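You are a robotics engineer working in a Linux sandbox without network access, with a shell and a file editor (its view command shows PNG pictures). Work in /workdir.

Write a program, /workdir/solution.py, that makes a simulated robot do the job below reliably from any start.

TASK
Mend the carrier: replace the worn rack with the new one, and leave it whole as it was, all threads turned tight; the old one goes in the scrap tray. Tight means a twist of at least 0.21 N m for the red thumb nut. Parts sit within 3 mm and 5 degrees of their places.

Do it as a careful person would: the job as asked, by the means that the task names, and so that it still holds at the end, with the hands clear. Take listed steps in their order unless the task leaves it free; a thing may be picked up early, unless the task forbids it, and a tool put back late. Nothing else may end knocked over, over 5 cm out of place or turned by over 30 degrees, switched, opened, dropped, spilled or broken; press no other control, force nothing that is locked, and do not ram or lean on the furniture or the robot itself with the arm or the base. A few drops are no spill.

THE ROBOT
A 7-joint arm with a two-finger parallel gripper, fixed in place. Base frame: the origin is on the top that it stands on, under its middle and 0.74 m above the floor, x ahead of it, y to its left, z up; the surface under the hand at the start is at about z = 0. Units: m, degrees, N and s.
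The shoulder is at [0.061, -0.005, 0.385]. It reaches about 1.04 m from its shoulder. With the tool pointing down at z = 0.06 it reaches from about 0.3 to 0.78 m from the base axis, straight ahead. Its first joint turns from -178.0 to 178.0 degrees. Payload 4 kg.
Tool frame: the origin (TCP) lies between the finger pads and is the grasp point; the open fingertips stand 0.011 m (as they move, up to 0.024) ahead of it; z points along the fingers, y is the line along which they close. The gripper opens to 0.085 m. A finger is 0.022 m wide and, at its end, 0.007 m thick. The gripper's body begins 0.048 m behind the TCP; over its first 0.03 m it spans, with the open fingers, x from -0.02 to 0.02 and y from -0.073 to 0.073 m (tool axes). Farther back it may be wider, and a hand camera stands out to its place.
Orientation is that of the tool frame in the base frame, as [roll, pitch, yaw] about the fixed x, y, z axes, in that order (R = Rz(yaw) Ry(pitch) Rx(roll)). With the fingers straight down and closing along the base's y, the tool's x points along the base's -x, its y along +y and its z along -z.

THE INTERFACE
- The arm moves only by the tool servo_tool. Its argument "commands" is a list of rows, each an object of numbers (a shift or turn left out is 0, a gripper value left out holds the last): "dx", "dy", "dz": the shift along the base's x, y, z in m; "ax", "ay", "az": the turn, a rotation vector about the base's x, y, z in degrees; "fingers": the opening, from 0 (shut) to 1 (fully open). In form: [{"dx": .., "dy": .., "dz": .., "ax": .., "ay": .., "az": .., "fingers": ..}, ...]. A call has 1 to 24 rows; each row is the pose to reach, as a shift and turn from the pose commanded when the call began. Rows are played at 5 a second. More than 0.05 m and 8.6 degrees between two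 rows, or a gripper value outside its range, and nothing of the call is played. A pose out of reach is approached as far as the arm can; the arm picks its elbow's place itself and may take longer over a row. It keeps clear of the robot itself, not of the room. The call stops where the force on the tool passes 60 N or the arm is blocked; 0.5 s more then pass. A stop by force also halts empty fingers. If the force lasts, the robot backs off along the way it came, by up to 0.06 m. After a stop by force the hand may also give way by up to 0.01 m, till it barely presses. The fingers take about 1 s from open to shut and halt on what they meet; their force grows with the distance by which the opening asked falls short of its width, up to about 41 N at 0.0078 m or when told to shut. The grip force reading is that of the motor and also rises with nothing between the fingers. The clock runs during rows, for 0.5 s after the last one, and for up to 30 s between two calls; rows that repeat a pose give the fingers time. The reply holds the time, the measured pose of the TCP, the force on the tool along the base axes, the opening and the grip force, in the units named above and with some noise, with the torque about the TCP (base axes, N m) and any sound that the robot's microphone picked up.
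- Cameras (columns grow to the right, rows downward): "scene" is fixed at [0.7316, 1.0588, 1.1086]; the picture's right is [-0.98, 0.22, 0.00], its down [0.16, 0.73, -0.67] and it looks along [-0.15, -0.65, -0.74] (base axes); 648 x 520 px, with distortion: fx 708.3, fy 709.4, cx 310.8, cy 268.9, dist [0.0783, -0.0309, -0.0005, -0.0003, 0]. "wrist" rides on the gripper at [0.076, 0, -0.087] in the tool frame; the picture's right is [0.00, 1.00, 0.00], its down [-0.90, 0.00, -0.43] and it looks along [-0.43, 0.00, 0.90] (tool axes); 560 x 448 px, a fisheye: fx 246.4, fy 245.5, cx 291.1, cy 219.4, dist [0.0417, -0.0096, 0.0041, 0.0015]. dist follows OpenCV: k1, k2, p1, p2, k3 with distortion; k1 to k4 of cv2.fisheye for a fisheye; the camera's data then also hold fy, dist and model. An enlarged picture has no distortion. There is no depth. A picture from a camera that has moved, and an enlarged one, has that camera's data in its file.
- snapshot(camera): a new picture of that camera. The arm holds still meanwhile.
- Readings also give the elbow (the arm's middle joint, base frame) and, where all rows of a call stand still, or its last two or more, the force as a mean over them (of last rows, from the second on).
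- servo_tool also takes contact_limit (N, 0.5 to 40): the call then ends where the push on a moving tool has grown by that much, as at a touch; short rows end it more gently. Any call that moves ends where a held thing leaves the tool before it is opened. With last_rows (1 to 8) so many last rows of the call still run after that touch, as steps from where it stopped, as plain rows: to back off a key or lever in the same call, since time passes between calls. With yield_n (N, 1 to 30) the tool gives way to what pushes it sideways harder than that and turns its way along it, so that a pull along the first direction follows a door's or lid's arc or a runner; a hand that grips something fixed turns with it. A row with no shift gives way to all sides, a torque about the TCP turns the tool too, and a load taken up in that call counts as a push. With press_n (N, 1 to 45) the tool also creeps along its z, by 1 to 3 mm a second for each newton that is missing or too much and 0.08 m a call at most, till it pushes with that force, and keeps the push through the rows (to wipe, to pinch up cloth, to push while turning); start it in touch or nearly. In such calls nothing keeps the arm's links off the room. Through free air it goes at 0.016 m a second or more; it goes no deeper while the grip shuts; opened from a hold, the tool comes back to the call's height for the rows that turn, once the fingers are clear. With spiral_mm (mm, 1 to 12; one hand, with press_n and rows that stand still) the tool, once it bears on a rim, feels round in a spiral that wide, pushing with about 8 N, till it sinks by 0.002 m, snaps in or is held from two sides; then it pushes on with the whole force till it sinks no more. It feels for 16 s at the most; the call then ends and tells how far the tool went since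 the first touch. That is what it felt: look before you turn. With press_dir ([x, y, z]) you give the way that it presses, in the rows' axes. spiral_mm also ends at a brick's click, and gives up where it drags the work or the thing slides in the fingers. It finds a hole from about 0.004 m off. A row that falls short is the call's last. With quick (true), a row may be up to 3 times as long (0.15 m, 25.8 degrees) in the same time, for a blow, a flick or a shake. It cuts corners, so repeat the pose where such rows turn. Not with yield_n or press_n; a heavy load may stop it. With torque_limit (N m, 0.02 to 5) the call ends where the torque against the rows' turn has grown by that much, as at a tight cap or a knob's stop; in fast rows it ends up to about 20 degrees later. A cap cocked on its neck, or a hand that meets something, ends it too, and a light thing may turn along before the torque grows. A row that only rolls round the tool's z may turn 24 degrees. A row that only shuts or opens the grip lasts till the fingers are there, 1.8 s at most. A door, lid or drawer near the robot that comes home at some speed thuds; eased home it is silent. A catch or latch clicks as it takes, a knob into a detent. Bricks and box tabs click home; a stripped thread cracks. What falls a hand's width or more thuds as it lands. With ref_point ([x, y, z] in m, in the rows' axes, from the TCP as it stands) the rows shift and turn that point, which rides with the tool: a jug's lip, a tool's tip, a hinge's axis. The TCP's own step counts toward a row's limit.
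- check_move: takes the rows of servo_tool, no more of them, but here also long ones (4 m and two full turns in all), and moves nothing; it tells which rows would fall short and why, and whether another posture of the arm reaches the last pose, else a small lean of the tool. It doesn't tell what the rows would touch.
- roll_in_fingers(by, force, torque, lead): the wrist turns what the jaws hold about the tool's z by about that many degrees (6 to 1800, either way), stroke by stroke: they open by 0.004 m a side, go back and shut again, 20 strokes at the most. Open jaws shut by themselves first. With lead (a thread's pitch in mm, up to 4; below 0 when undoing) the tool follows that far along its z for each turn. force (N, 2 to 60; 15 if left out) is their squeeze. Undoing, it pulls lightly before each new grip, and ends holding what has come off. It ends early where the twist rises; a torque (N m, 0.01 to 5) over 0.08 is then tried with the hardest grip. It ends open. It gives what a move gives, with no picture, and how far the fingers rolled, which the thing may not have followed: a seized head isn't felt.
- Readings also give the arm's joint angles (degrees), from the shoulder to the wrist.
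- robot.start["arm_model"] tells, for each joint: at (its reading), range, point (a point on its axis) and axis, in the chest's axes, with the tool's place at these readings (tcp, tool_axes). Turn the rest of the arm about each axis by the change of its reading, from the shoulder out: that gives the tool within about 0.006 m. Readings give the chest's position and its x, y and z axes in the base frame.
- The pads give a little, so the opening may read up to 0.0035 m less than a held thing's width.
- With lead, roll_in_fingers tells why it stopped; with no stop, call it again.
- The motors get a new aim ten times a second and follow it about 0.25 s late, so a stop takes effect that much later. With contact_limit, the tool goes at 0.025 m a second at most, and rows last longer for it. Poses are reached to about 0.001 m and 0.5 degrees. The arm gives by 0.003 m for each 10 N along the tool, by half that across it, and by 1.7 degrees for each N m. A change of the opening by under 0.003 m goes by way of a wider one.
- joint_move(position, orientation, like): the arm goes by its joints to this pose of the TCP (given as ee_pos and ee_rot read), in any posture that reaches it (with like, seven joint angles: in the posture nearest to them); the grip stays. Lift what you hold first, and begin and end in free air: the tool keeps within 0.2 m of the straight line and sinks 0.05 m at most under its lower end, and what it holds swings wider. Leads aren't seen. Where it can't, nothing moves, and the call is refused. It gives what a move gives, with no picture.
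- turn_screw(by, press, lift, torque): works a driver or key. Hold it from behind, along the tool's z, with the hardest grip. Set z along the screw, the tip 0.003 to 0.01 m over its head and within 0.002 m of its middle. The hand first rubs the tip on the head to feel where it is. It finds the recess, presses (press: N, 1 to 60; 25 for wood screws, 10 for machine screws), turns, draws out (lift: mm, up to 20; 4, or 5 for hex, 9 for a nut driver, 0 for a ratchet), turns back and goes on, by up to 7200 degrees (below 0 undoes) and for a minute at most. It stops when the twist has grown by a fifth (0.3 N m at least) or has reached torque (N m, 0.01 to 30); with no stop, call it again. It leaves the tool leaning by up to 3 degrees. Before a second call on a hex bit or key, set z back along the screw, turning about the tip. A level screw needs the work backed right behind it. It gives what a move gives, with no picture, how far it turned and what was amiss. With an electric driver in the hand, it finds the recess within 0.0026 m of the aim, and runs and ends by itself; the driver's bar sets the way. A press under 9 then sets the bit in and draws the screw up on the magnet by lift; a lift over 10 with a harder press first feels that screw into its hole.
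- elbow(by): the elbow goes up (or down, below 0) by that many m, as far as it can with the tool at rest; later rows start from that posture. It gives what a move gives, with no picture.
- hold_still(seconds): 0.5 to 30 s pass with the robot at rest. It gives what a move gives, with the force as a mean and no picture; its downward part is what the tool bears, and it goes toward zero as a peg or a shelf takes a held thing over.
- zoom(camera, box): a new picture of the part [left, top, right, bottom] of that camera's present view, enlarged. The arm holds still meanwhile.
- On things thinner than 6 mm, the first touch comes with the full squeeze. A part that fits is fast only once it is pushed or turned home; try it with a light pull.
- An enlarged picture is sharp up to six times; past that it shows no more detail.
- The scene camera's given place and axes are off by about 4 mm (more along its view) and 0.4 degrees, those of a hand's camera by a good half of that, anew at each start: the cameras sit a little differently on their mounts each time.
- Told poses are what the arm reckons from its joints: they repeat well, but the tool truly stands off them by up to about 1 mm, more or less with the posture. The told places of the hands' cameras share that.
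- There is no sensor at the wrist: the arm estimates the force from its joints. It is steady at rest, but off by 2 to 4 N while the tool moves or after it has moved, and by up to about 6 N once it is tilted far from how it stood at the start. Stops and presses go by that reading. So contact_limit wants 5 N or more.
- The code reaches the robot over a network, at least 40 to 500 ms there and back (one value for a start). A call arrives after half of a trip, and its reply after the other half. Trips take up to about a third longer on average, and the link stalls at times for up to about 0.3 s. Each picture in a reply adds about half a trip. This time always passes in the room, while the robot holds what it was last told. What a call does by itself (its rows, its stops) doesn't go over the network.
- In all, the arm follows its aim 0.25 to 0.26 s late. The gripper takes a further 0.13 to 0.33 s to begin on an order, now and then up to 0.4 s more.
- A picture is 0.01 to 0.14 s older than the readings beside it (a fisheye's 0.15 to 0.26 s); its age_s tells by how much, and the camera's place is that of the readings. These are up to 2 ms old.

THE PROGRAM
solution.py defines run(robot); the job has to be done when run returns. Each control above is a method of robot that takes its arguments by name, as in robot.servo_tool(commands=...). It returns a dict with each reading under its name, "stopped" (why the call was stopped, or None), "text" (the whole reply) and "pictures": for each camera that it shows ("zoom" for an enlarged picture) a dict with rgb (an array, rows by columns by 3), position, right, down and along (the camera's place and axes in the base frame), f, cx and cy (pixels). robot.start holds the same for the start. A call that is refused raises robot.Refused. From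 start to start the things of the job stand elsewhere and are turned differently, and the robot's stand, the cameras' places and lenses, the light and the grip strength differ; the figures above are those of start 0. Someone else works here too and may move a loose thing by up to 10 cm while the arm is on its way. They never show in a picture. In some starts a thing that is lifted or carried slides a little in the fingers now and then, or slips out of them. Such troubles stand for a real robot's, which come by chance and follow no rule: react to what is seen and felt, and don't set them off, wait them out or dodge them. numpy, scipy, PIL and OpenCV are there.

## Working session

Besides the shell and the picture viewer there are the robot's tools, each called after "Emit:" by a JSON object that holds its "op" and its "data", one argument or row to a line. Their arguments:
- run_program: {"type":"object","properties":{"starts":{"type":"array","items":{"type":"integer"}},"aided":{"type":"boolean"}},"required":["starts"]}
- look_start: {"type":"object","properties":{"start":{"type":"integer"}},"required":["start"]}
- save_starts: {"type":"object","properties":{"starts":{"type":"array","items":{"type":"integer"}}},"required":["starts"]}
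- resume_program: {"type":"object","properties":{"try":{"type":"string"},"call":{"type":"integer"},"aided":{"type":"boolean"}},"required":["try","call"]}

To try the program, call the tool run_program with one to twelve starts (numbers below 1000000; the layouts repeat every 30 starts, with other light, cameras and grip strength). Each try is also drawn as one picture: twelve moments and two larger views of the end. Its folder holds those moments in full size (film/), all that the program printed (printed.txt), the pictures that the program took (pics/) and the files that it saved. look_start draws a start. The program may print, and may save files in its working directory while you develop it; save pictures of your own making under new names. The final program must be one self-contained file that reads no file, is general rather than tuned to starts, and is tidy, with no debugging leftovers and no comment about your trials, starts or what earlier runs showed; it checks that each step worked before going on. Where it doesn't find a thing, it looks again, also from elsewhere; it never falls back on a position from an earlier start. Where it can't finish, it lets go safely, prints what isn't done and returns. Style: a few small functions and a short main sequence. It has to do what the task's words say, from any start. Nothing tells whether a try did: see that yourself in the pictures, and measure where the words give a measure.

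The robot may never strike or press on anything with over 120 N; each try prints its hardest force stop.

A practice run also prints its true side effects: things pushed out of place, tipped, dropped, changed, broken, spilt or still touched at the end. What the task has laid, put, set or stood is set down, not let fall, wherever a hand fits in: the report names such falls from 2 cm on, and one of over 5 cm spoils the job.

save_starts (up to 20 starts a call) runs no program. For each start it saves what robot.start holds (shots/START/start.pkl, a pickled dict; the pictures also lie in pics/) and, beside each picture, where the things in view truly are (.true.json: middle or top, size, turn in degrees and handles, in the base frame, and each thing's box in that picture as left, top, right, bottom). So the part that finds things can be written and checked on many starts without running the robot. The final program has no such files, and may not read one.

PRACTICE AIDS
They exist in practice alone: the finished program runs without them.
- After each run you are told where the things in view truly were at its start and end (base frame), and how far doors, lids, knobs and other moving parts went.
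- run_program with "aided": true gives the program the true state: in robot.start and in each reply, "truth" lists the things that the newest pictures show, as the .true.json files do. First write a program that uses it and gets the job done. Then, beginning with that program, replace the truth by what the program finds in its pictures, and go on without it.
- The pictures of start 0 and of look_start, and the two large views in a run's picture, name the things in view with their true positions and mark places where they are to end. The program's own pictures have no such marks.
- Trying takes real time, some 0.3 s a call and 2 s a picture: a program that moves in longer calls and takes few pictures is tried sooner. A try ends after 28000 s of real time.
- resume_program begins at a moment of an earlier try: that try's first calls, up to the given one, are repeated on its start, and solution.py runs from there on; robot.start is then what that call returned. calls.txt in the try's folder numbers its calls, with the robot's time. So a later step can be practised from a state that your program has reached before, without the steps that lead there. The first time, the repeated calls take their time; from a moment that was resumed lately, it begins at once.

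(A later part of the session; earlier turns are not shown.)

Emit:
{"op": "run_program", "data": {
  "starts": [3,14,18,5,23,7],
  "aided": true
}}

```text
start 3: the program ran to its end; ended at 81 s after 59 calls; force stops 0; side effects: none; picture: runs/009_start3/film.png
truly, at the start (base frame, m): rack middle [0.791, 0.361, 0.018], turned -134.0 degrees; green end block middle [0.592, 0.316, 0.046], turned -135.0 degrees; green end block middle [0.419, 0.143, 0.046], turned -135.0 degrees; red thumb nut middle [0.592, 0.316, 0.066], turned -135.0 degrees; red thumb nut middle [0.419, 0.143, 0.066], turned -135.0 degrees; worn rack middle [0.506, 0.23, 0.04], turned -135.0 degrees; mend scrap top [0.389, -0.064, 0.004], turned -135.0 degrees
truly, at the end (base frame, m): rack middle [0.47, 0.321, 0.018], turned -135.0 degrees; green end block middle [0.592, 0.316, 0.046], turned -135.0 degrees; green end block middle [0.419, 0.143, 0.046], turned -135.0 degrees; red thumb nut middle [0.592, 0.316, 0.066], turned -135.0 degrees; red thumb nut middle [0.419, 0.143, 0.066], turned -135.0 degrees; worn rack middle [0.506, 0.23, 0.04], turned -135.0 degrees
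,0.2614,0.072]|rot:[-180.0,0.1,45.2]|F:[0.1,0.7,0.8]|MF:[0.06,-0.15,0.12]|T:[-0.19,0.02,0.18]|op:0.0567|ff:0.1|q:[28.2,72.2,18.4,43.9,-19.1,66.1,30.8]
[47 67s] ## servo 10 pos:[0.6921,0.2612,0.0278]|rot:[-180.0,0.1,45.2]|F:[-0.3,0.8,0.3]|T:[-0.01,-0.08,0.2]|op:0.0567|ff:0.0|q:[27.9,76.2,17.7,43.1,-19.2,62.8,30.7]
[48 67s] ## servo 1 pos:[0.6919,0.2611,0.0277]|rot:[-180.0,0.1,45.2]|F:[-0.3,1.1,0.8]|MF:[-0.17,0.8,0.54]|T:[-0.04,-0.06,0.22]|op:0.0567|ff:0.1|q:[27.9,76.2,17.7,43.1,-19.2,62.8,30.7]
[49 69s] ## servo 1 pos:[0.692,0.2611,0.0278]|rot:[-180.0,0.0,45.1]|F:[-0.8,0.7,0.5]|MF:[-0.49,1.22,0.56]|T:[-0.03,-0.16,0.11]|op:0.0341|ff:32.7|q:[27.9,76.1,17.6,43.3,-19.3,62.7,30.7]
[50 70s] ## servo 4 pos:[0.6918,0.2609,0.1145]|rot:[-180.0,0.1,45.2]|F:[-1.1,0.3,-2.7]|T:[-0.04,-0.17,0.09]|op:0.0341|ff:32.0|q:[28.6,68.9,19.8,43.7,-19.6,69.9,31.0]
[51 72s] ## servo 7 pos:[0.5282,0.2527,0.115]|rot:[-180.0,0.0,45.2]|F:[0.0,-0.2,-1.5]|MF:[-0.39,-0.4,-1.61]|T:[0.03,-0.15,0.02]|op:0.0341|ff:33.0|q:[39.1,50.5,18.5,88.6,-20.4,44.3,33.0]
[52 72s] fit12 white (504.1,228.8,86.8|0.03,0.24,44.79) q=0.57 n=276 ERR [ 0.2  0.8 -0.2] yaw -0.2 tilt 0
[52 72s] held the new rack (-33.9,-0.2,28.2|0.03,-0.24,0.41) 0.57
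[53 74s] ## servo 5 pos:[0.4926,0.345,0.1145]|rot:[179.9,-0.2,45.6]|F:[-0.6,0.0,-2.2]|MF:[-0.44,0.72,-2.12]|T:[-0.04,-0.12,0.14]|op:0.0341|ff:32.7|q:[48.9,52.4,18.6,83.9,-20.2,46.8,22.3]
[54 74s] fit13 white (469.0,320.5,86.8|-0.05,0.24,45.24) q=0.57 n=276 ERR [ 0.   0.6 -0.2] yaw 0.2 tilt 0
[54 74s] held the new rack (-34.1,0.2,27.5|0.05,-0.44,0.36) 0.57
[55 75s] ## servo 3 pos:[0.4933,0.3448,0.0423]|rot:[179.9,-0.2,45.6]|F:[-0.3,1.0,-1.7]|T:[-0.15,-0.09,0.09]|op:0.0341|ff:33.3|q:[48.0,59.8,17.0,83.9,-23.3,39.6,24.6]
[56 77s] ## servo 4 pos:[0.4935,0.346,0.0279]|rot:[180.0,-0.2,45.5]|F:[-0.5,0.8,-1.8]|T:[-0.14,-0.1,-0.01]|op:0.0341|ff:33.4|q:[47.7,61.4,16.4,83.3,-23.5,38.5,24.6]|stopped in row 4:the force on the tool changed by as much as was asked
[57 78s] ## servo 1 pos:[0.4932,0.345,0.0277]|rot:[180.0,-0.2,45.6]|F:[-0.2,-0.1,0.6]|MF:[-0.02,0.46,0.35]|T:[-0.04,-0.01,0.01]|op:0.0465|ff:0.1|q:[47.6,61.3,16.3,83.6,-23.5,38.2,24.8]
[58 79s] ## servo 3 pos:[0.4927,0.3452,0.115]|rot:[180.0,-0.3,45.6]|F:[0.0,0.6,0.8]|T:[-0.19,0.02,0.04]|op:0.0465|ff:0.1|q:[48.9,52.3,18.5,84.0,-20.2,46.7,22.3]
The carrier is mended.
[59 80s] ## servo 3 pos:[0.4931,0.3457,0.1997]|rot:[180.0,-0.3,45.6]|F:[-0.2,1.2,-0.1]|T:[-0.27,0.05,0.0]|op:0.0465|ff:0.0|q:[50.5,45.1,21.6,80.9,-18.1,57.1,20.7]

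start 14: the program ran to its end; ended at 128 s after 63 calls; force stops 0; side effects: mend rack is still touched; picture: runs/009_start14/film.png
truly, at the start (base frame, m): rack middle [0.806, 0.28, 0.018], turned -65.0 degrees; green end block middle [0.628, 0.281, 0.046], turned -135.0 degrees; green end block middle [0.454, 0.108, 0.046], turned -135.0 degrees; red thumb nut middle [0.628, 0.281, 0.066], turned -135.0 degrees; red thumb nut middle [0.454, 0.108, 0.066], turned -135.0 degrees; worn rack middle [0.541, 0.194, 0.04], turned -135.0 degrees; mend scrap top [0.424, -0.099, 0.004], turned -135.0 degrees; scrap tray middle [0.424, -0.099, 0.018], turned -135.0 degrees; leaflet middle [0.753, -0.103, 0.133], turned -133.0 degrees
truly, at the end (base frame, m): rack middle [0.821, 0.19, 0.213], turned -74.0 degrees; green end block middle [0.628, 0.281, 0.046], turned -135.0 degrees; green end block middle [0.454, 0.108, 0.046], turned -135.0 degrees; red thumb nut middle [0.628, 0.281, 0.066], turned -135.0 degrees; red thumb nut middle [0.454, 0.108, 0.066], turned -135.0 degrees; worn rack middle [0.541, 0.194, 0.04], turned -135.0 degrees; mend scrap top [0.424, -0.099, 0.004], turned -135.0 degrees; leaflet middle [0.878, -0.032, 0.133], turned -134.0 degrees
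|MF:[-0.85,0.09,-2.17]|T:[-0.17,-0.45,-0.16]|op:0.0392|ff:36.8|q:[-6.6,45.9,43.1,56.2,-40.8,69.5,-19.3]|stops so far:2
[55 112s] STEP bring_near the new rack 3
[56 117s] ## servo 16 pos:[0.8066,0.1911,0.3658]|rot:[-163.0,-1.1,-64.7]|F:[0.8,0.4,-1.6]|T:[-0.29,0.08,-0.1]|op:0.0392|ff:37.0|q:[14.0,66.7,38.9,1.6,-41.1,95.2,-78.0]|out of reach,approached as far as the arm can:row 15 (row 15:joint 4 at its end (1 is at the shoulder); short by 0.034 m and 1.0 degrees)|stops so far:2
Trying again: out of reach
[57 118s] ## servo 1 pos:[0.8066,0.1911,0.3662]|rot:[-163.0,-1.1,-64.7]|F:[0.2,-0.4,-1.5]|MF:[0.24,-0.27,-1.51]|T:[-0.01,0.0,-0.24]|op:0.0392|ff:36.5|q:[14.0,66.7,38.9,1.7,-41.1,95.1,-78.0]|stops so far:2
[57 118s] STEP bring_near the new rack 4
[58 120s] ## servo 2 pos:[0.8071,0.2,0.3655]|rot:[-162.6,-1.3,-64.7]|F:[0.7,-0.1,0.0]|T:[-0.17,0.14,-0.05]|op:0.0392|ff:35.9|q:[14.7,66.9,39.0,1.4,-40.9,94.8,-78.8]|out of reach,approached as far as the arm can:row 1 (row 1:joint 4 at its end (1 is at the shoulder); short by 0.021 m and 1.0 degrees)|stops so far:2
Trying again: out of reach
[59 121s] ## servo 1 pos:[0.8071,0.2,0.3654]|rot:[-162.6,-1.3,-64.7]|F:[0.3,0.0,-0.2]|MF:[0.66,-0.08,-0.09]|T:[-0.08,0.16,-0.01]|op:0.0392|ff:36.6|q:[14.7,66.9,39.0,1.4,-40.9,94.8,-78.8]|stops so far:2
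[59 121s] STEP bring_near the new rack 5
[60 123s] ## servo 2 pos:[0.8076,0.2074,0.3648]|rot:[-162.4,-1.5,-64.8]|F:[0.1,1.0,-1.8]|T:[0.05,0.17,-0.23]|op:0.0392|ff:36.5|q:[15.3,67.0,39.1,1.4,-40.6,94.3,-79.4]|out of reach,approached as far as the arm can:row 1 (row 1:joint 4 at its end (1 is at the shoulder); short by 0.018 m and 1.0 degrees)|stops so far:2
Trying again: out of reach
[61 124s] ## servo 1 pos:[0.8076,0.2075,0.3644]|rot:[-162.4,-1.5,-64.8]|F:[0.0,1.6,-1.2]|MF:[0.07,1.41,-1.09]|T:[-0.16,0.03,-0.28]|op:0.0392|ff:36.4|q:[15.4,67.0,39.1,1.4,-40.6,94.3,-79.4]|stops so far:2
[61 124s] STEP bring_near the new rack 6
[62 126s] ## servo 2 pos:[0.8077,0.2111,0.364]|rot:[-162.2,-1.5,-64.8]|F:[0.0,0.1,-0.5]|T:[-0.25,-0.01,-0.13]|op:0.0392|ff:37.2|q:[15.7,67.0,39.1,1.4,-40.5,94.1,-79.6]|out of reach,approached as far as the arm can:row 1 (row 1:joint 4 at its end (1 is at the shoulder); short by 0.018 m and 1.0 degrees)|stops so far:2
Trying again: out of reach
Not done: the new rack kept going amiss
[63 128s] ## servo 5 pos:[0.808,0.2121,0.2009]|rot:[-162.1,-1.5,-64.8]|F:[-0.2,2.1,-0.2]|T:[-0.42,0.01,-0.21]|op:0.0392|ff:36.8|q:[25.5,65.7,35.8,41.3,-39.0,62.7,-64.9]|stops so far:2

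start 18: the program ran to its end; ended at 72 s after 46 calls; force stops 0; side effects: none; picture: runs/009_start18/film.png
truly, at the start (base frame, m): rack middle [0.055, 0.285, 0.018], turned 46.0 degrees; green end block middle [0.307, 0.245, 0.046], turned 0.0 degrees; green end block middle [0.552, 0.245, 0.046], turned 0.0 degrees; red thumb nut middle [0.307, 0.245, 0.066], turned 0.0 degrees; red thumb nut middle [0.552, 0.245, 0.066], turned 0.0 degrees; worn rack middle [0.43, 0.245, 0.04], turned 0.0 degrees; mend scrap top [0.72, 0.37, 0.004], turned 0.0 degrees; leaflet middle [0.359, 0.58, 0.133], turned -3.0 degrees
truly, at the end (base frame, m): rack middle [0.47, 0.154, 0.018], turned 0.0 degrees; green end block middle [0.307, 0.245, 0.046], turned 0.0 degrees; green end block middle [0.552, 0.245, 0.046], turned 0.0 degrees; red thumb nut middle [0.307, 0.245, 0.066], turned 0.0 degrees; red thumb nut middle [0.552, 0.245, 0.066], turned 0.0 degrees; worn rack middle [0.43, 0.245, 0.04], turned 0.0 degrees; mend scrap top [0.72, 0.37, 0.004], turned 0.0 degrees; scrap tray middle [0.72, 0.37, 0.018], turned 0.0 degrees
3s] ## servo 1 pos:[0.0788,0.3101,0.0275]|rot:[179.9,0.0,45.7]|F:[0.2,-1.9,-1.3]|MF:[0.19,-1.7,-1.13]|T:[0.43,0.01,0.14]|op:0.0564|ff:0.2|q:[87.1,50.7,0.9,132.0,13.7,-2.8,-54.5]
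[34 55s] ## servo 1 pos:[0.0789,0.31,0.0275]|rot:[179.9,-0.1,45.7]|F:[-2.5,2.0,-0.3]|MF:[0.07,-0.67,-0.2]|T:[-0.12,-0.4,0.03]|op:0.034|ff:43.3|q:[87.3,50.7,1.1,132.1,13.6,-2.9,-54.5]
[35 56s] ## servo 1 pos:[0.0787,0.3101,0.0377]|rot:[179.9,-0.1,45.7]|F:[0.5,0.3,-3.3]|T:[-0.02,0.11,-0.19]|op:0.034|ff:43.7|q:[86.9,48.9,0.6,132.4,13.6,-1.3,-54.4]
[36 58s] ## servo 5 pos:[0.0833,0.3805,0.0376]|rot:[-180.0,0.2,45.6]|F:[-0.2,-0.8,-2.7]|T:[0.22,-0.15,-0.18]|op:0.034|ff:44.0|q:[83.8,50.1,-3.4,119.0,12.9,11.4,-53.0]
[37 59s] ## servo 4 pos:[0.0831,0.3799,0.1151]|rot:[-180.0,0.1,45.7]|F:[1.1,1.4,-2.7]|T:[-0.16,-0.03,-0.16]|op:0.034|ff:43.4|q:[81.2,38.7,-7.0,119.0,11.1,23.0,-51.3]
[38 62s] ## servo 14 pos:[0.4639,0.2445,0.115]|rot:[179.9,-0.1,0.1]|F:[0.3,-0.8,-2.9]|MF:[0.86,0.0,-2.34]|T:[0.12,-0.28,-0.11]|op:0.034|ff:44.3|q:[28.4,44.8,-4.2,101.1,5.4,34.3,-35.7]
[39 62s] fit10 white (429.1,244.2,87.7|0.28,0.28,0.21) q=0.53 n=276 ERR [ 0.2  0.1 -0.3] yaw 0.2 tilt 0
[39 62s] held the new rack (-34.9,0.2,27.3|0.38,-0.38,-0.11) 0.53
[40 64s] ## servo 5 pos:[0.5039,0.1544,0.1149]|rot:[179.8,-0.2,-0.3]|F:[0.5,1.3,-2.9]|MF:[0.5,0.51,-2.85]|T:[-0.1,-0.04,-0.04]|op:0.034|ff:43.7|q:[16.0,44.6,-4.9,101.6,6.7,33.9,-25.4]
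[41 64s] fit11 white (469.1,154.8,87.6|0.25,0.23,-0.30) q=0.56 n=276 ERR [ 0.2  0.7 -0.4] yaw -0.3 tilt 0
[41 64s] held the new rack (-34.9,-0.3,27.2|0.45,-0.43,-0.01) 0.56
[42 66s] ## servo 3 pos:[0.5045,0.1541,0.0427]|rot:[179.5,-0.4,0.0]|F:[0.9,1.0,-1.9]|T:[-0.14,-0.11,-0.07]|op:0.034|ff:44.2|q:[17.3,53.3,-3.2,101.8,7.5,25.0,-26.0]
[43 68s] ## servo 5 pos:[0.5048,0.1544,0.0275]|rot:[179.5,-0.3,0.0]|F:[-0.2,0.3,-4.0]|T:[0.17,-0.12,-0.04]|op:0.034|ff:43.7|q:[17.4,55.3,-2.9,101.3,7.5,23.5,-26.0]|stopped in row 5:the force on the tool changed by as much as was asked
[44 69s] ## servo 1 pos:[0.5042,0.1543,0.0273]|rot:[179.5,-0.3,0.0]|F:[2.1,2.3,-1.0]|MF:[1.15,1.43,-1.66]|T:[0.01,0.21,-0.08]|op:0.0464|ff:0.1|q:[17.5,55.2,-2.9,101.5,7.5,23.3,-26.0]
[45 71s] ## servo 3 pos:[0.5036,0.1539,0.1153]|rot:[179.5,-0.4,0.0]|F:[1.3,1.5,-2.1]|T:[-0.22,0.09,-0.15]|op:0.0464|ff:0.1|q:[16.6,44.5,-4.2,101.9,6.4,33.7,-25.0]
The carrier is mended.
[46 72s] ## servo 3 pos:[0.504,0.1547,0.2001]|rot:[179.5,-0.4,-0.1]|F:[0.2,1.6,-0.6]|T:[-0.32,-0.14,-0.18]|op:0.0464|ff:0.1|q:[16.0,35.6,-5.3,98.5,5.2,45.9,-23.9]

start 5: the program ran to its end; ended at 66 s after 43 calls; force stops 0; side effects: none; picture: runs/009_start5/film.png
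truly, at the start (base frame, m): rack middle [0.427, 0.388, 0.018], turned -114.0 degrees; green end block middle [0.592, 0.316, 0.046], turned -135.0 degrees; green end block middle [0.419, 0.143, 0.046], turned -135.0 degrees; red thumb nut middle [0.592, 0.316, 0.066], turned -135.0 degrees; red thumb nut middle [0.419, 0.143, 0.066], turned -135.0 degrees; worn rack middle [0.506, 0.23, 0.04], turned -135.0 degrees; mend scrap top [0.389, -0.064, 0.004], turned -135.0 degrees; leaflet middle [0.753, 0.035, 0.133], turned -132.0 degrees; scrap tray middle [0.389, -0.064, 0.018], turned -135.0 degrees
truly, at the end (base frame, m): rack middle [0.471, 0.322, 0.018], turned -135.0 degrees; green end block middle [0.592, 0.316, 0.046], turned -135.0 degrees; green end block middle [0.419, 0.143, 0.046], turned -135.0 degrees; red thumb nut middle [0.592, 0.316, 0.066], turned -135.0 degrees; red thumb nut middle [0.419, 0.143, 0.066], turned -135.0 degrees; worn rack middle [0.506, 0.23, 0.04], turned -135.0 degrees; mend scrap top [0.389, -0.064, 0.004], turned -135.0 degrees; leaflet middle [0.753, 0.035, 0.133], turned -132.0 degrees
[30 48s] ## servo 4 pos:[0.4404,0.4211,0.0721]|rot:[-179.9,0.1,66.3]|F:[1.4,0.0,-1.3]|MF:[1.17,0.55,-0.75]|T:[0.02,0.12,0.01]|op:0.0563|ff:0.1|q:[46.7,57.4,-1.8,79.8,2.1,43.0,17.0]
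[31 50s] ## servo 10 pos:[0.4398,0.4202,0.0275]|rot:[-179.9,0.1,66.3]|F:[-0.5,1.6,0.7]|T:[-0.18,-0.08,0.17]|op:0.0563|ff:0.2|q:[46.8,62.0,-1.8,79.4,2.4,38.7,16.8]
[32 51s] ## servo 1 pos:[0.4399,0.4203,0.0279]|rot:[-179.9,0.1,66.3]|F:[0.8,1.6,0.3]|MF:[0.03,1.56,-0.18]|T:[-0.14,0.09,0.12]|op:0.0563|ff:0.1|q:[46.8,62.0,-1.8,79.5,2.4,38.7,16.8]
[33 53s] ## servo 1 pos:[0.44,0.4204,0.028]|rot:[-179.9,0.0,66.3]|F:[2.4,-0.2,1.8]|MF:[0.79,1.3,-0.05]|T:[0.11,0.38,0.07]|op:0.0339|ff:39.9|q:[46.8,61.9,-1.8,79.6,2.4,38.6,16.8]
[34 54s] ## servo 4 pos:[0.4405,0.4203,0.1153]|rot:[-179.9,0.0,66.2]|F:[1.2,-1.0,-2.2]|T:[0.14,0.04,-0.09]|op:0.0339|ff:39.7|q:[46.3,53.1,-2.4,79.6,2.5,47.4,16.8]
[35 57s] ## servo 8 pos:[0.5296,0.2542,0.1149]|rot:[179.8,-0.1,45.0]|F:[1.0,2.2,-1.6]|MF:[1.64,0.69,-1.9]|T:[-0.31,0.02,0.01]|op:0.0339|ff:39.8|q:[28.9,49.8,1.0,87.8,-1.0,42.3,17.4]
[36 57s] fit10 white (504.9,230.4,86.7|-0.20,0.21,45.01) q=0.55 n=276 ERR [-0.1  0.5 -0.3] yaw 0.0 tilt 0
[36 57s] held the new rack (-34.3,-0.7,28.2|0.00,-0.31,-0.01) 0.55
[37 59s] ## servo 5 pos:[0.495,0.3466,0.1156]|rot:[-180.0,-0.4,45.1]|F:[0.6,-0.7,-1.2]|MF:[1.02,0.42,-0.94]|T:[0.22,-0.08,-0.01]|op:0.0339|ff:39.9|q:[39.9,51.6,2.6,83.0,-3.0,45.1,9.0]
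[38 59s] fit11 white (470.3,322.6,87.4|-0.02,-0.02,45.10) q=0.58 n=276 ERR [-0.7  0.6  0.4] yaw 0.1 tilt 0
[38 59s] held the new rack (-34.6,-0.5,28.0|-0.02,-0.38,-0.00) 0.58
[39 60s] ## servo 3 pos:[0.4958,0.3463,0.0438]|rot:[-180.0,-0.5,45.1]|F:[0.8,-0.4,-1.5]|T:[0.1,0.03,-0.08]|op:0.0339|ff:40.2|q:[39.5,59.0,2.1,83.0,-3.1,37.6,9.1]
[40 62s] ## servo 5 pos:[0.4955,0.3465,0.0279]|rot:[-180.0,-0.3,45.1]|F:[1.6,0.3,-2.8]|T:[0.01,0.1,-0.05]|op:0.0339|ff:39.9|q:[39.5,60.8,2.0,82.6,-3.1,36.3,9.1]|stopped in row 5:the force on the tool changed by as much as was asked
[41 64s] ## servo 1 pos:[0.4955,0.3466,0.028]|rot:[-180.0,-0.3,45.1]|F:[0.1,0.6,-0.7]|MF:[0.99,1.09,-1.36]|T:[-0.11,-0.02,-0.06]|op:0.0464|ff:0.0|q:[39.5,60.8,2.0,82.6,-3.1,36.3,9.1]
[42 65s] ## servo 3 pos:[0.4951,0.3463,0.1148]|rot:[-180.0,-0.3,45.1]|F:[1.6,-0.8,-2.5]|T:[0.2,0.18,-0.04]|op:0.0464|ff:0.1|q:[39.5,51.7,2.1,82.9,-2.4,45.0,8.6]
The carrier is mended.
[43 66s] ## servo 3 pos:[0.4956,0.3462,0.2002]|rot:[-180.0,-0.4,45.1]|F:[2.1,1.7,0.0]|T:[-0.33,0.3,0.07]|op:0.0464|ff:0.2|q:[39.5,44.3,2.0,79.8,-1.8,55.5,8.1]

start 23: the program ran to its end; ended at 74 s after 45 calls; force stops 0; side effects: none; picture: runs/009_start23/film.png
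truly, at the start (base frame, m): rack middle [0.576, 0.15, 0.018], turned 38.0 degrees; green end block middle [0.486, 0.281, 0.046], turned -135.0 degrees; green end block middle [0.313, 0.108, 0.046], turned -135.0 degrees; red thumb nut middle [0.486, 0.281, 0.066], turned -135.0 degrees; red thumb nut middle [0.313, 0.108, 0.066], turned -135.0 degrees; worn rack middle [0.4, 0.194, 0.04], turned -135.0 degrees; mend scrap top [0.283, -0.099, 0.004], turned -135.0 degrees; leaflet middle [0.591, -0.11, 0.133], turned -130.0 degrees; scrap tray middle [0.283, -0.099, 0.018], turned -135.0 degrees
truly, at the end (base frame, m): rack middle [0.364, 0.286, 0.018], turned 45.0 degrees; green end block middle [0.486, 0.281, 0.046], turned -135.0 degrees; green end block middle [0.313, 0.108, 0.046], turned -135.0 degrees; red thumb nut middle [0.486, 0.281, 0.066], turned -135.0 degrees; red thumb nut middle [0.313, 0.108, 0.066], turned -135.0 degrees; worn rack middle [0.4, 0.194, 0.04], turned -135.0 degrees; mend scrap top [0.283, -0.099, 0.004], turned -135.0 degrees
54s] ## servo 4 pos:[0.6035,0.1714,0.0725]|rot:[179.9,0.1,38.3]|F:[1.1,-0.2,-0.6]|MF:[0.87,-0.14,-0.78]|T:[0.0,0.23,0.09]|op:0.0563|ff:0.0|q:[22.0,57.5,8.4,79.5,-10.1,43.7,28.2]
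[33 56s] ## servo 10 pos:[0.6042,0.1719,0.028]|rot:[179.9,0.0,38.3]|F:[0.0,-0.3,1.3]|T:[0.02,0.09,0.09]|op:0.0563|ff:0.2|q:[21.6,62.2,7.6,78.9,-10.4,39.6,28.4]
[34 58s] ## servo 1 pos:[0.604,0.1719,0.028]|rot:[179.9,0.0,38.3]|F:[-0.4,-0.2,1.0]|MF:[-0.35,-0.27,1.06]|T:[-0.02,0.06,0.11]|op:0.0563|ff:0.1|q:[21.6,62.2,7.6,78.9,-10.4,39.6,28.4]
[35 59s] ## servo 1 pos:[0.604,0.172,0.0281]|rot:[179.9,0.0,38.3]|F:[-0.2,0.5,2.0]|MF:[-0.26,-0.22,1.05]|T:[-0.34,0.34,0.14]|op:0.0339|ff:34.0|q:[21.6,62.1,7.6,79.0,-10.4,39.5,28.4]
[36 61s] ## servo 4 pos:[0.6035,0.1718,0.1156]|rot:[179.8,-0.1,38.4]|F:[0.4,0.1,-2.7]|T:[0.1,-0.08,0.1]|op:0.0339|ff:34.1|q:[22.6,53.3,9.4,79.4,-10.0,48.1,28.1]
[37 63s] ## servo 8 pos:[0.4238,0.2182,0.1151]|rot:[179.9,0.3,45.0]|F:[0.8,0.1,-2.3]|MF:[0.42,0.14,-2.29]|T:[0.05,0.09,0.07]|op:0.0339|ff:34.0|q:[35.5,41.1,6.7,110.8,-8.9,28.8,22.4]
[38 63s] fit10 white (399.2,193.8,87.0|0.06,0.57,45.04) q=0.53 n=276 ERR [0.4 0.9 0. ] yaw 0.0 tilt 0
[38 63s] held the new rack (-34.5,-0.1,28.3|0.16,-0.27,-0.04) 0.53
[39 66s] ## servo 5 pos:[0.3884,0.311,0.1151]|rot:[179.8,-0.2,45.0]|F:[1.2,-0.6,-2.0]|MF:[0.85,-0.07,-1.78]|T:[0.16,0.05,0.08]|op:0.0339|ff:33.4|q:[49.7,43.1,9.3,105.8,-11.6,31.9,12.0]
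[40 66s] fit11 white (363.9,286.4,86.9|-0.05,0.11,45.06) q=0.56 n=276 ERR [ 0.9  0.4 -0.1] yaw 0.1 tilt 0
[40 66s] held the new rack (-34.8,-0.1,28.0|0.15,-0.31,-0.06) 0.56
[41 68s] ## servo 3 pos:[0.3891,0.3109,0.0438]|rot:[179.7,-0.3,45.0]|F:[1.6,-0.1,-1.5]|T:[0.02,0.2,0.09]|op:0.0339|ff:34.5|q:[47.8,52.0,6.6,105.8,-12.9,22.6,13.1]
[42 70s] ## servo 5 pos:[0.3894,0.3117,0.0282]|rot:[179.7,-0.2,45.0]|F:[0.5,0.2,-2.4]|T:[0.06,0.01,0.11]|op:0.0339|ff:34.0|q:[47.5,54.1,6.0,105.2,-13.0,21.2,13.2]|stopped in row 5:the force on the tool changed by as much as was asked
[43 72s] ## servo 1 pos:[0.3894,0.3107,0.0281]|rot:[179.8,-0.1,45.0]|F:[0.3,0.2,0.1]|MF:[0.21,0.08,-0.4]|T:[-0.05,0.09,0.13]|op:0.0464|ff:0.1|q:[47.4,54.1,6.0,105.4,-12.9,21.0,13.2]
[44 73s] ## servo 3 pos:[0.3891,0.3108,0.115]|rot:[179.8,-0.2,45.0]|F:[0.9,-0.5,-0.3]|T:[0.16,0.18,-0.01]|op:0.0464|ff:0.1|q:[49.1,43.1,8.6,105.7,-10.7,31.8,11.3]
The carrier is mended.
[45 74s] ## servo 3 pos:[0.3896,0.3106,0.1999]|rot:[179.7,-0.2,45.0]|F:[-0.1,1.4,0.4]|T:[-0.17,-0.03,0.08]|op:0.0464|ff:0.0|q:[50.4,33.6,10.5,102.6,-7.9,44.2,9.0]

start 7: the program ran to its end; ended at 70 s after 44 calls; force stops 0; side effects: none; picture: runs/009_start7/film.png
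truly, at the start (base frame, m): rack middle [0.102, 0.431, 0.018], turned -79.0 degrees; green end block middle [0.308, 0.245, 0.046], turned 0.0 degrees; green end block middle [0.553, 0.245, 0.046], turned 0.0 degrees; red thumb nut middle [0.308, 0.245, 0.066], turned 0.0 degrees; red thumb nut middle [0.553, 0.245, 0.066], turned 0.0 degrees; worn rack middle [0.43, 0.245, 0.04], turned 0.0 degrees; mend scrap top [0.72, 0.37, 0.004], turned 0.0 degrees
truly, at the end (base frame, m): rack middle [0.469, 0.154, 0.018], turned 180.0 degrees; green end block middle [0.308, 0.245, 0.046], turned 0.0 degrees; green end block middle [0.553, 0.245, 0.046], turned 0.0 degrees; red thumb nut middle [0.308, 0.245, 0.066], turned 0.0 degrees; red thumb nut middle [0.553, 0.245, 0.066], turned 0.0 degrees; worn rack middle [0.43, 0.245, 0.04], turned 0.0 degrees; mend scrap top [0.72, 0.37, 0.004], turned 0.0 degrees; scrap tray middle [0.72, 0.37, 0.018], turned 0.0 degrees; leaflet middle [0.491, 0.547, 0.133], turned -3.0 degrees
0.0932,0.465,0.0726]|rot:[-179.8,-0.1,101.1]|F:[-0.1,-1.2,1.3]|MF:[-0.06,-0.89,1.26]|T:[0.2,-0.03,0.01]|op:0.0564|ff:0.1|q:[73.6,51.2,-18.5,102.3,28.3,31.0,-9.1]
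[32 53s] ## servo 10 pos:[0.093,0.4643,0.0275]|rot:[-179.8,-0.1,101.1]|F:[0.7,-0.4,2.3]|T:[0.11,0.01,0.1]|op:0.0564|ff:0.2|q:[75.6,56.4,-15.3,102.0,30.1,25.6,-10.7]
[33 54s] ## servo 1 pos:[0.093,0.4645,0.0277]|rot:[-179.8,-0.1,101.1]|F:[0.5,-0.5,2.3]|MF:[0.58,-0.46,2.2]|T:[0.09,-0.04,0.14]|op:0.0564|ff:0.0|q:[75.6,56.4,-15.3,102.0,30.1,25.6,-10.7]
[34 55s] ## servo 1 pos:[0.0929,0.4646,0.0279]|rot:[-179.8,-0.1,101.1]|F:[0.7,-0.3,1.7]|MF:[0.71,-0.52,2.24]|T:[0.28,0.06,0.08]|op:0.034|ff:43.9|q:[75.7,56.4,-15.3,102.0,30.1,25.6,-10.7]
[35 57s] ## servo 4 pos:[0.0935,0.4649,0.1148]|rot:[-179.8,-0.2,101.1]|F:[-0.5,0.5,-1.4]|T:[-0.05,-0.11,-0.05]|op:0.034|ff:43.8|q:[71.9,46.6,-21.2,102.0,26.0,36.1,-7.1]
[36 60s] ## servo 15 pos:[0.4622,0.2447,0.115]|rot:[179.9,-0.3,0.0]|F:[-1.5,-0.5,-1.0]|MF:[-1.18,-0.4,-0.83]|T:[0.18,-0.28,0.01]|op:0.034|ff:43.8|q:[30.5,44.4,-1.1,101.7,1.8,33.7,-32.8]
[37 60s] fit10 white (428.2,244.5,86.6|0.18,-0.07,0.31) q=0.52 n=276 ERR [ 0.2  0.5 -0.4] yaw 0.3 tilt 0
[37 60s] held the new rack (-34.1,0.1,28.2|0.28,-0.23,-0.31) 0.52
[38 62s] ## servo 5 pos:[0.5035,0.1548,0.1151]|rot:[179.5,-0.3,-0.3]|F:[1.5,-1.3,0.1]|MF:[1.52,-1.38,0.06]|T:[0.3,0.24,0.02]|op:0.034|ff:43.9|q:[18.2,44.4,-1.9,101.8,3.3,33.7,-22.5]
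[39 62s] fit11 white (469.1,154.4,87.4|-0.21,0.31,-0.05) q=0.57 n=276 ERR [0.2 0.5 0.4] yaw -0.0 tilt 1
[39 62s] held the new rack (-34.5,0.3,27.5|0.29,-0.61,-0.26) 0.57
[40 64s] ## servo 3 pos:[0.5038,0.1557,0.043]|rot:[179.7,-0.9,-0.3]|F:[-0.9,-0.5,-0.2]|T:[0.1,-0.2,0.08]|op:0.034|ff:43.3|q:[18.9,53.0,-1.0,102.5,3.4,23.8,-22.9]
[41 66s] ## servo 4 pos:[0.5041,0.1561,0.028]|rot:[179.8,-0.4,-0.2]|F:[0.8,0.0,0.0]|T:[0.02,-0.03,0.07]|op:0.034|ff:43.7|q:[18.6,55.0,-1.2,101.7,3.4,23.0,-22.6]|stopped in row 4:the force on the tool changed by as much as was asked
[42 67s] ## servo 1 pos:[0.5038,0.1557,0.028]|rot:[179.6,-0.6,-0.2]|F:[-0.9,0.9,1.5]|MF:[0.07,0.73,1.32]|T:[-0.03,-0.08,0.06]|op:0.0464|ff:0.0|q:[18.9,54.9,-0.9,101.9,3.4,22.7,-22.8]
[43 68s] ## servo 3 pos:[0.5033,0.1552,0.1154]|rot:[179.6,-0.7,-0.2]|F:[-0.2,-0.4,0.5]|T:[0.06,-0.02,-0.08]|op:0.0464|ff:0.1|q:[18.5,44.2,-1.5,102.3,3.0,33.1,-22.3]
The carrier is mended.
[44 70s] ## servo 3 pos:[0.5033,0.1554,0.2]|rot:[179.6,-0.7,-0.2]|F:[0.3,0.8,1.5]|T:[-0.02,0.1,0.05]|op:0.0464|ff:0.0|q:[18.2,35.2,-2.0,99.1,2.4,45.2,-21.8]
```

```bash
cd /workdir; for d in runs/009*; do echo == $d; grep -v '##' $d/printed.txt | cut -c1-260; done | head -70
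```

```text
== runs/009_start14
[4 7s] spot yellow 0.79 (538.8,191.9,22.0|0.00,0.00,46.00)
[7 13s] spot red 0.85 (451.7,105.8,58.0|0.00,0.00,0.00)
[7 13s] spot red 0.63 (627.9,280.0,58.0|0.00,0.00,0.00)
[8 13s] fit1 red (453.4,105.4,55.6|0.09,-0.06,-0.00) q=0.98 n=120 ERR [-0.6 -2.6 -2.4] yaw -0.0 tilt 0
[9 13s] fit2 red (627.4,278.8,56.1|-0.01,0.02,0.00) q=0.92 n=120 ERR [-0.6 -2.2 -1.9] yaw 0.0 tilt 0
[11 18s] fit3 red (627.3,279.0,56.5|0.86,-0.18,-0.00) q=0.98 n=120 ERR [-0.7 -2.1 -1.5] yaw -0.0 tilt 0
[13 22s] fit4 red (453.9,106.1,57.1|0.74,-0.49,-0.00) q=0.98 n=120 ERR [-0.1 -2.  -0.9] yaw -0.0 tilt 0
[15 27s] fit5 red (455.5,106.6,56.6|0.68,0.09,0.00) q=0.94 n=120 ERR [ 1.5 -1.5 -1.4] yaw 0.0 tilt 0
[18 35s] fit6 red (453.6,108.1,56.1|-0.21,-0.09,0.00) q=0.81 n=120 ERR [-0.5  0.1 -1.9] yaw 0.0 tilt 0
[18 35s] mount [ 1.6255  0.0099 -1.4598] [ 0.0562 -0.1122  0.0333] nuts [0.4545 0.1069 0.6281 0.2798] res [-0.4 -0.5 -0.6  0.2  0.  -0.5 -0.1  0.   0.2  0.  -0.2  1.1 -0.4  0.5  0.1  0.4  0.3 -0.5] seen [0.4541 0.1065 0.0735 0.6282 0.2799 0.0735 0.6281 0.2799 
[19 35s] spot red 0.55 (469.5,-84.1,0.0|0.00,0.00,54.00)
[22 43s] spot red 1.0 (416.8,-104.4,0.0|0.00,0.00,44.00)
[24 45s] spot red 1.0 (419.6,-104.5,0.0|0.00,0.00,44.00)
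[24 45s] fit7 red (422.5,-100.8,-1.7|0.02,-0.64,45.02) q=0.84 n=88 ERR [-1.6 -2.  -2.2] yaw 0.0 tilt 0
[24 45s] located the scrap tray (422.5,-100.8,0.0|0.00,0.00,45.02)
[24 45s] STEP bring_near the new rack 0
[25 45s] spot white 0.81 (814.1,287.5,0.0|0.00,0.00,114.00)
[27 52s] spot white 0.79 (809.9,272.5,0.0|0.00,0.00,114.00)
[27 52s] fit8 white (807.2,278.5,0.7|-0.44,0.08,-65.50) q=0.87 n=293 ERR [ 1.3 -1.5  0.7] yaw -0.5 tilt 0
[27 52s] located the new rack (807.2,278.5,0.0|0.00,0.00,-65.50)
[29 55s] spot white 0.78 (810.4,271.1,0.0|0.00,0.00,114.00)
[29 55s] fit9 white (807.3,278.6,-0.1|0.05,0.09,-65.57) q=0.89 n=293 ERR [ 1.3 -1.4 -0.1] yaw -0.6 tilt 0
[29 55s] located the new rack (807.3,278.6,0.0|0.00,0.00,-65.57)
Trying again: the fingers missed the new rack
[35 68s] STEP bring_near the new rack 1
[38 71s] spot white 0.34 (969.0,116.6,0.0|0.00,0.00,144.00)
[39 71s] spot white 0.45 (657.2,-97.2,0.0|0.00,0.00,46.00)
[41 77s] spot white 0.23 (527.7,-225.6,0.0|0.00,0.00,60.00)
[43 81s] spot white 0.33 (682.7,-463.3,0.0|0.00,0.00,108.00)
Trying again: stopped in row 13: the arm was blocked (hand on something outside); the commanded pose is now the measured one
[45 87s] STEP bring_near the new rack 2
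[47 92s] spot white 0.39 (842.7,48.4,0.0|0.00,0.00,32.00)
[49 97s] spot white 0.3 (1018.8,-159.9,0.0|0.00,0.00,36.00)
[50 97s] spot white 0.35 (952.2,6.0,0.0|0.00,0.00,98.00)
[53 105s] spot white 0.37 (783.1,-440.0,0.0|0.00,0.00,92.00)
Trying again: stopped in row 21: the arm was blocked (hand on something outside); the commanded pose is now the measured one
[55 112s] STEP bring_near the new rack 3
Trying again: out of reach
[57 118s] STEP bring_near the new rack 4
Trying again: out of reach
[59 121s] STEP bring_near the new rack 5
Trying again: out of reach
[61 124s] STEP bring_near the new rack 6
Trying again: out of reach
Not done: the new rack kept going amiss
== runs/009_start18
[4 6s] spot yellow 0.68 (428.7,245.3,22.0|0.00,0.00,0.00)
[7 11s] spot red 0.62 (312.2,247.3,58.0|0.00,0.00,0.00)
[7 11s] spot red 0.7 (551.2,247.3,58.0|0.00,0.00,0.00)
[8 11s] fit1 red (306.5,246.4,53.6|0.01,0.07,0.00) q=0.93 n=120 ERR [-0.5  1.4 -4.4] yaw 0.0 tilt 0
[9 11s] fit2 red (551.8,245.9,53.7|-0.00,0.02,-0.00) q=0.96 n=120 ERR [-0.2  0.9 -4.3] yaw -0.0 tilt 0
[11 14s] fit3 red (551.4,246.2,53.1|0.00,0.14,-0.00) q=0.92 n=120 ERR [-0.6  1.2 -4.9] yaw -0.0 tilt 0
[13 17s] fit4 red (307.6,246.1,54.7|0.00,-1.10,-0.00) q=0.94 n=120 ERR [ 0.5  1.1 -3.3] yaw -0.0 tilt 0
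[15 21s] fit5 red (305.9,244.1,53.7|0.54,0.03,0.00) q=0.94 n=120 ERR [-1.1 -1.  -4.3] yaw 0.0 tilt 0
[18 28s] fit6 red (309.5,244.2,53.7|-0.17,0.04,-0.00) q=0.93 n=120 ERR [ 2.5 -0.7 -4.3] yaw -0.0 tilt 0
[18 28s] mount [ 0.2445  1.7153 -4.2525] [ 0.0336  0.0493 -0.0971] nuts [0.3075 0.2444 0.5521 0.2444] res [-0.8 -0.  -0.3  0.1 -0.1 -0.  -0.4  0.1 -0.8 -0.4 -0.1  1.5  0.4  0.8 -0.5  0.7 -0.6 -0.3] seen [0.3069 0.2444 0.0736 0.5522 0.2443 0.074  0.5517 0.2444 
[19 28s] spot red 0.92 (710.3,375.3,0.0|0.00,0.00,0.00)
[22 35s] spot red 0.83 (720.3,373.3,0.0|0.00,0.00,0.00)
[22 35s] fit7 red (720.6,370.9,-2.2|-0.00,-1.36,-0.48) q=0.74 n=88 ERR [ 0.1  0.9 -2.7] yaw -0.5 tilt 0
[22 35s] located the scrap tray (720.6,370.9,0.0|0.00,0.00,-0.48)
[22 35s] STEP bring_near the new rack 0
[23 35s] spot white 0.36 (127.9,355.8,0.0|0.00,0.00,32.00)
[25 40s] spot white 0.58 (62.5,293.8,0.0|0.00,0.00,46.00)
[27 44s] spot white 0.57 (55.5,286.7,0.0|0.00,0.00,46.00)
[27 44s] fit8 white (55.5,286.2,2.8|0.01,-0.94,45.71) q=0.82 n=292 ERR [0.3 1.  2.8] yaw -0.3 tilt 0
[27 44s] located the new rack (55.5,286.2,0.0|0.00,0.00,45.71)
[27 44s] STEP shuffle the new rack 0
[29 46s] spot white 0.57 (55.5,286.2,0.0|0.00,0.00,46.00)
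[29 46s] fit9 white (55.4,286.0,2.9|0.05,-0.94,45.70) q=0.89 n=292 ERR [0.2 0.7 2.9] yaw -0.3 tilt 0
```

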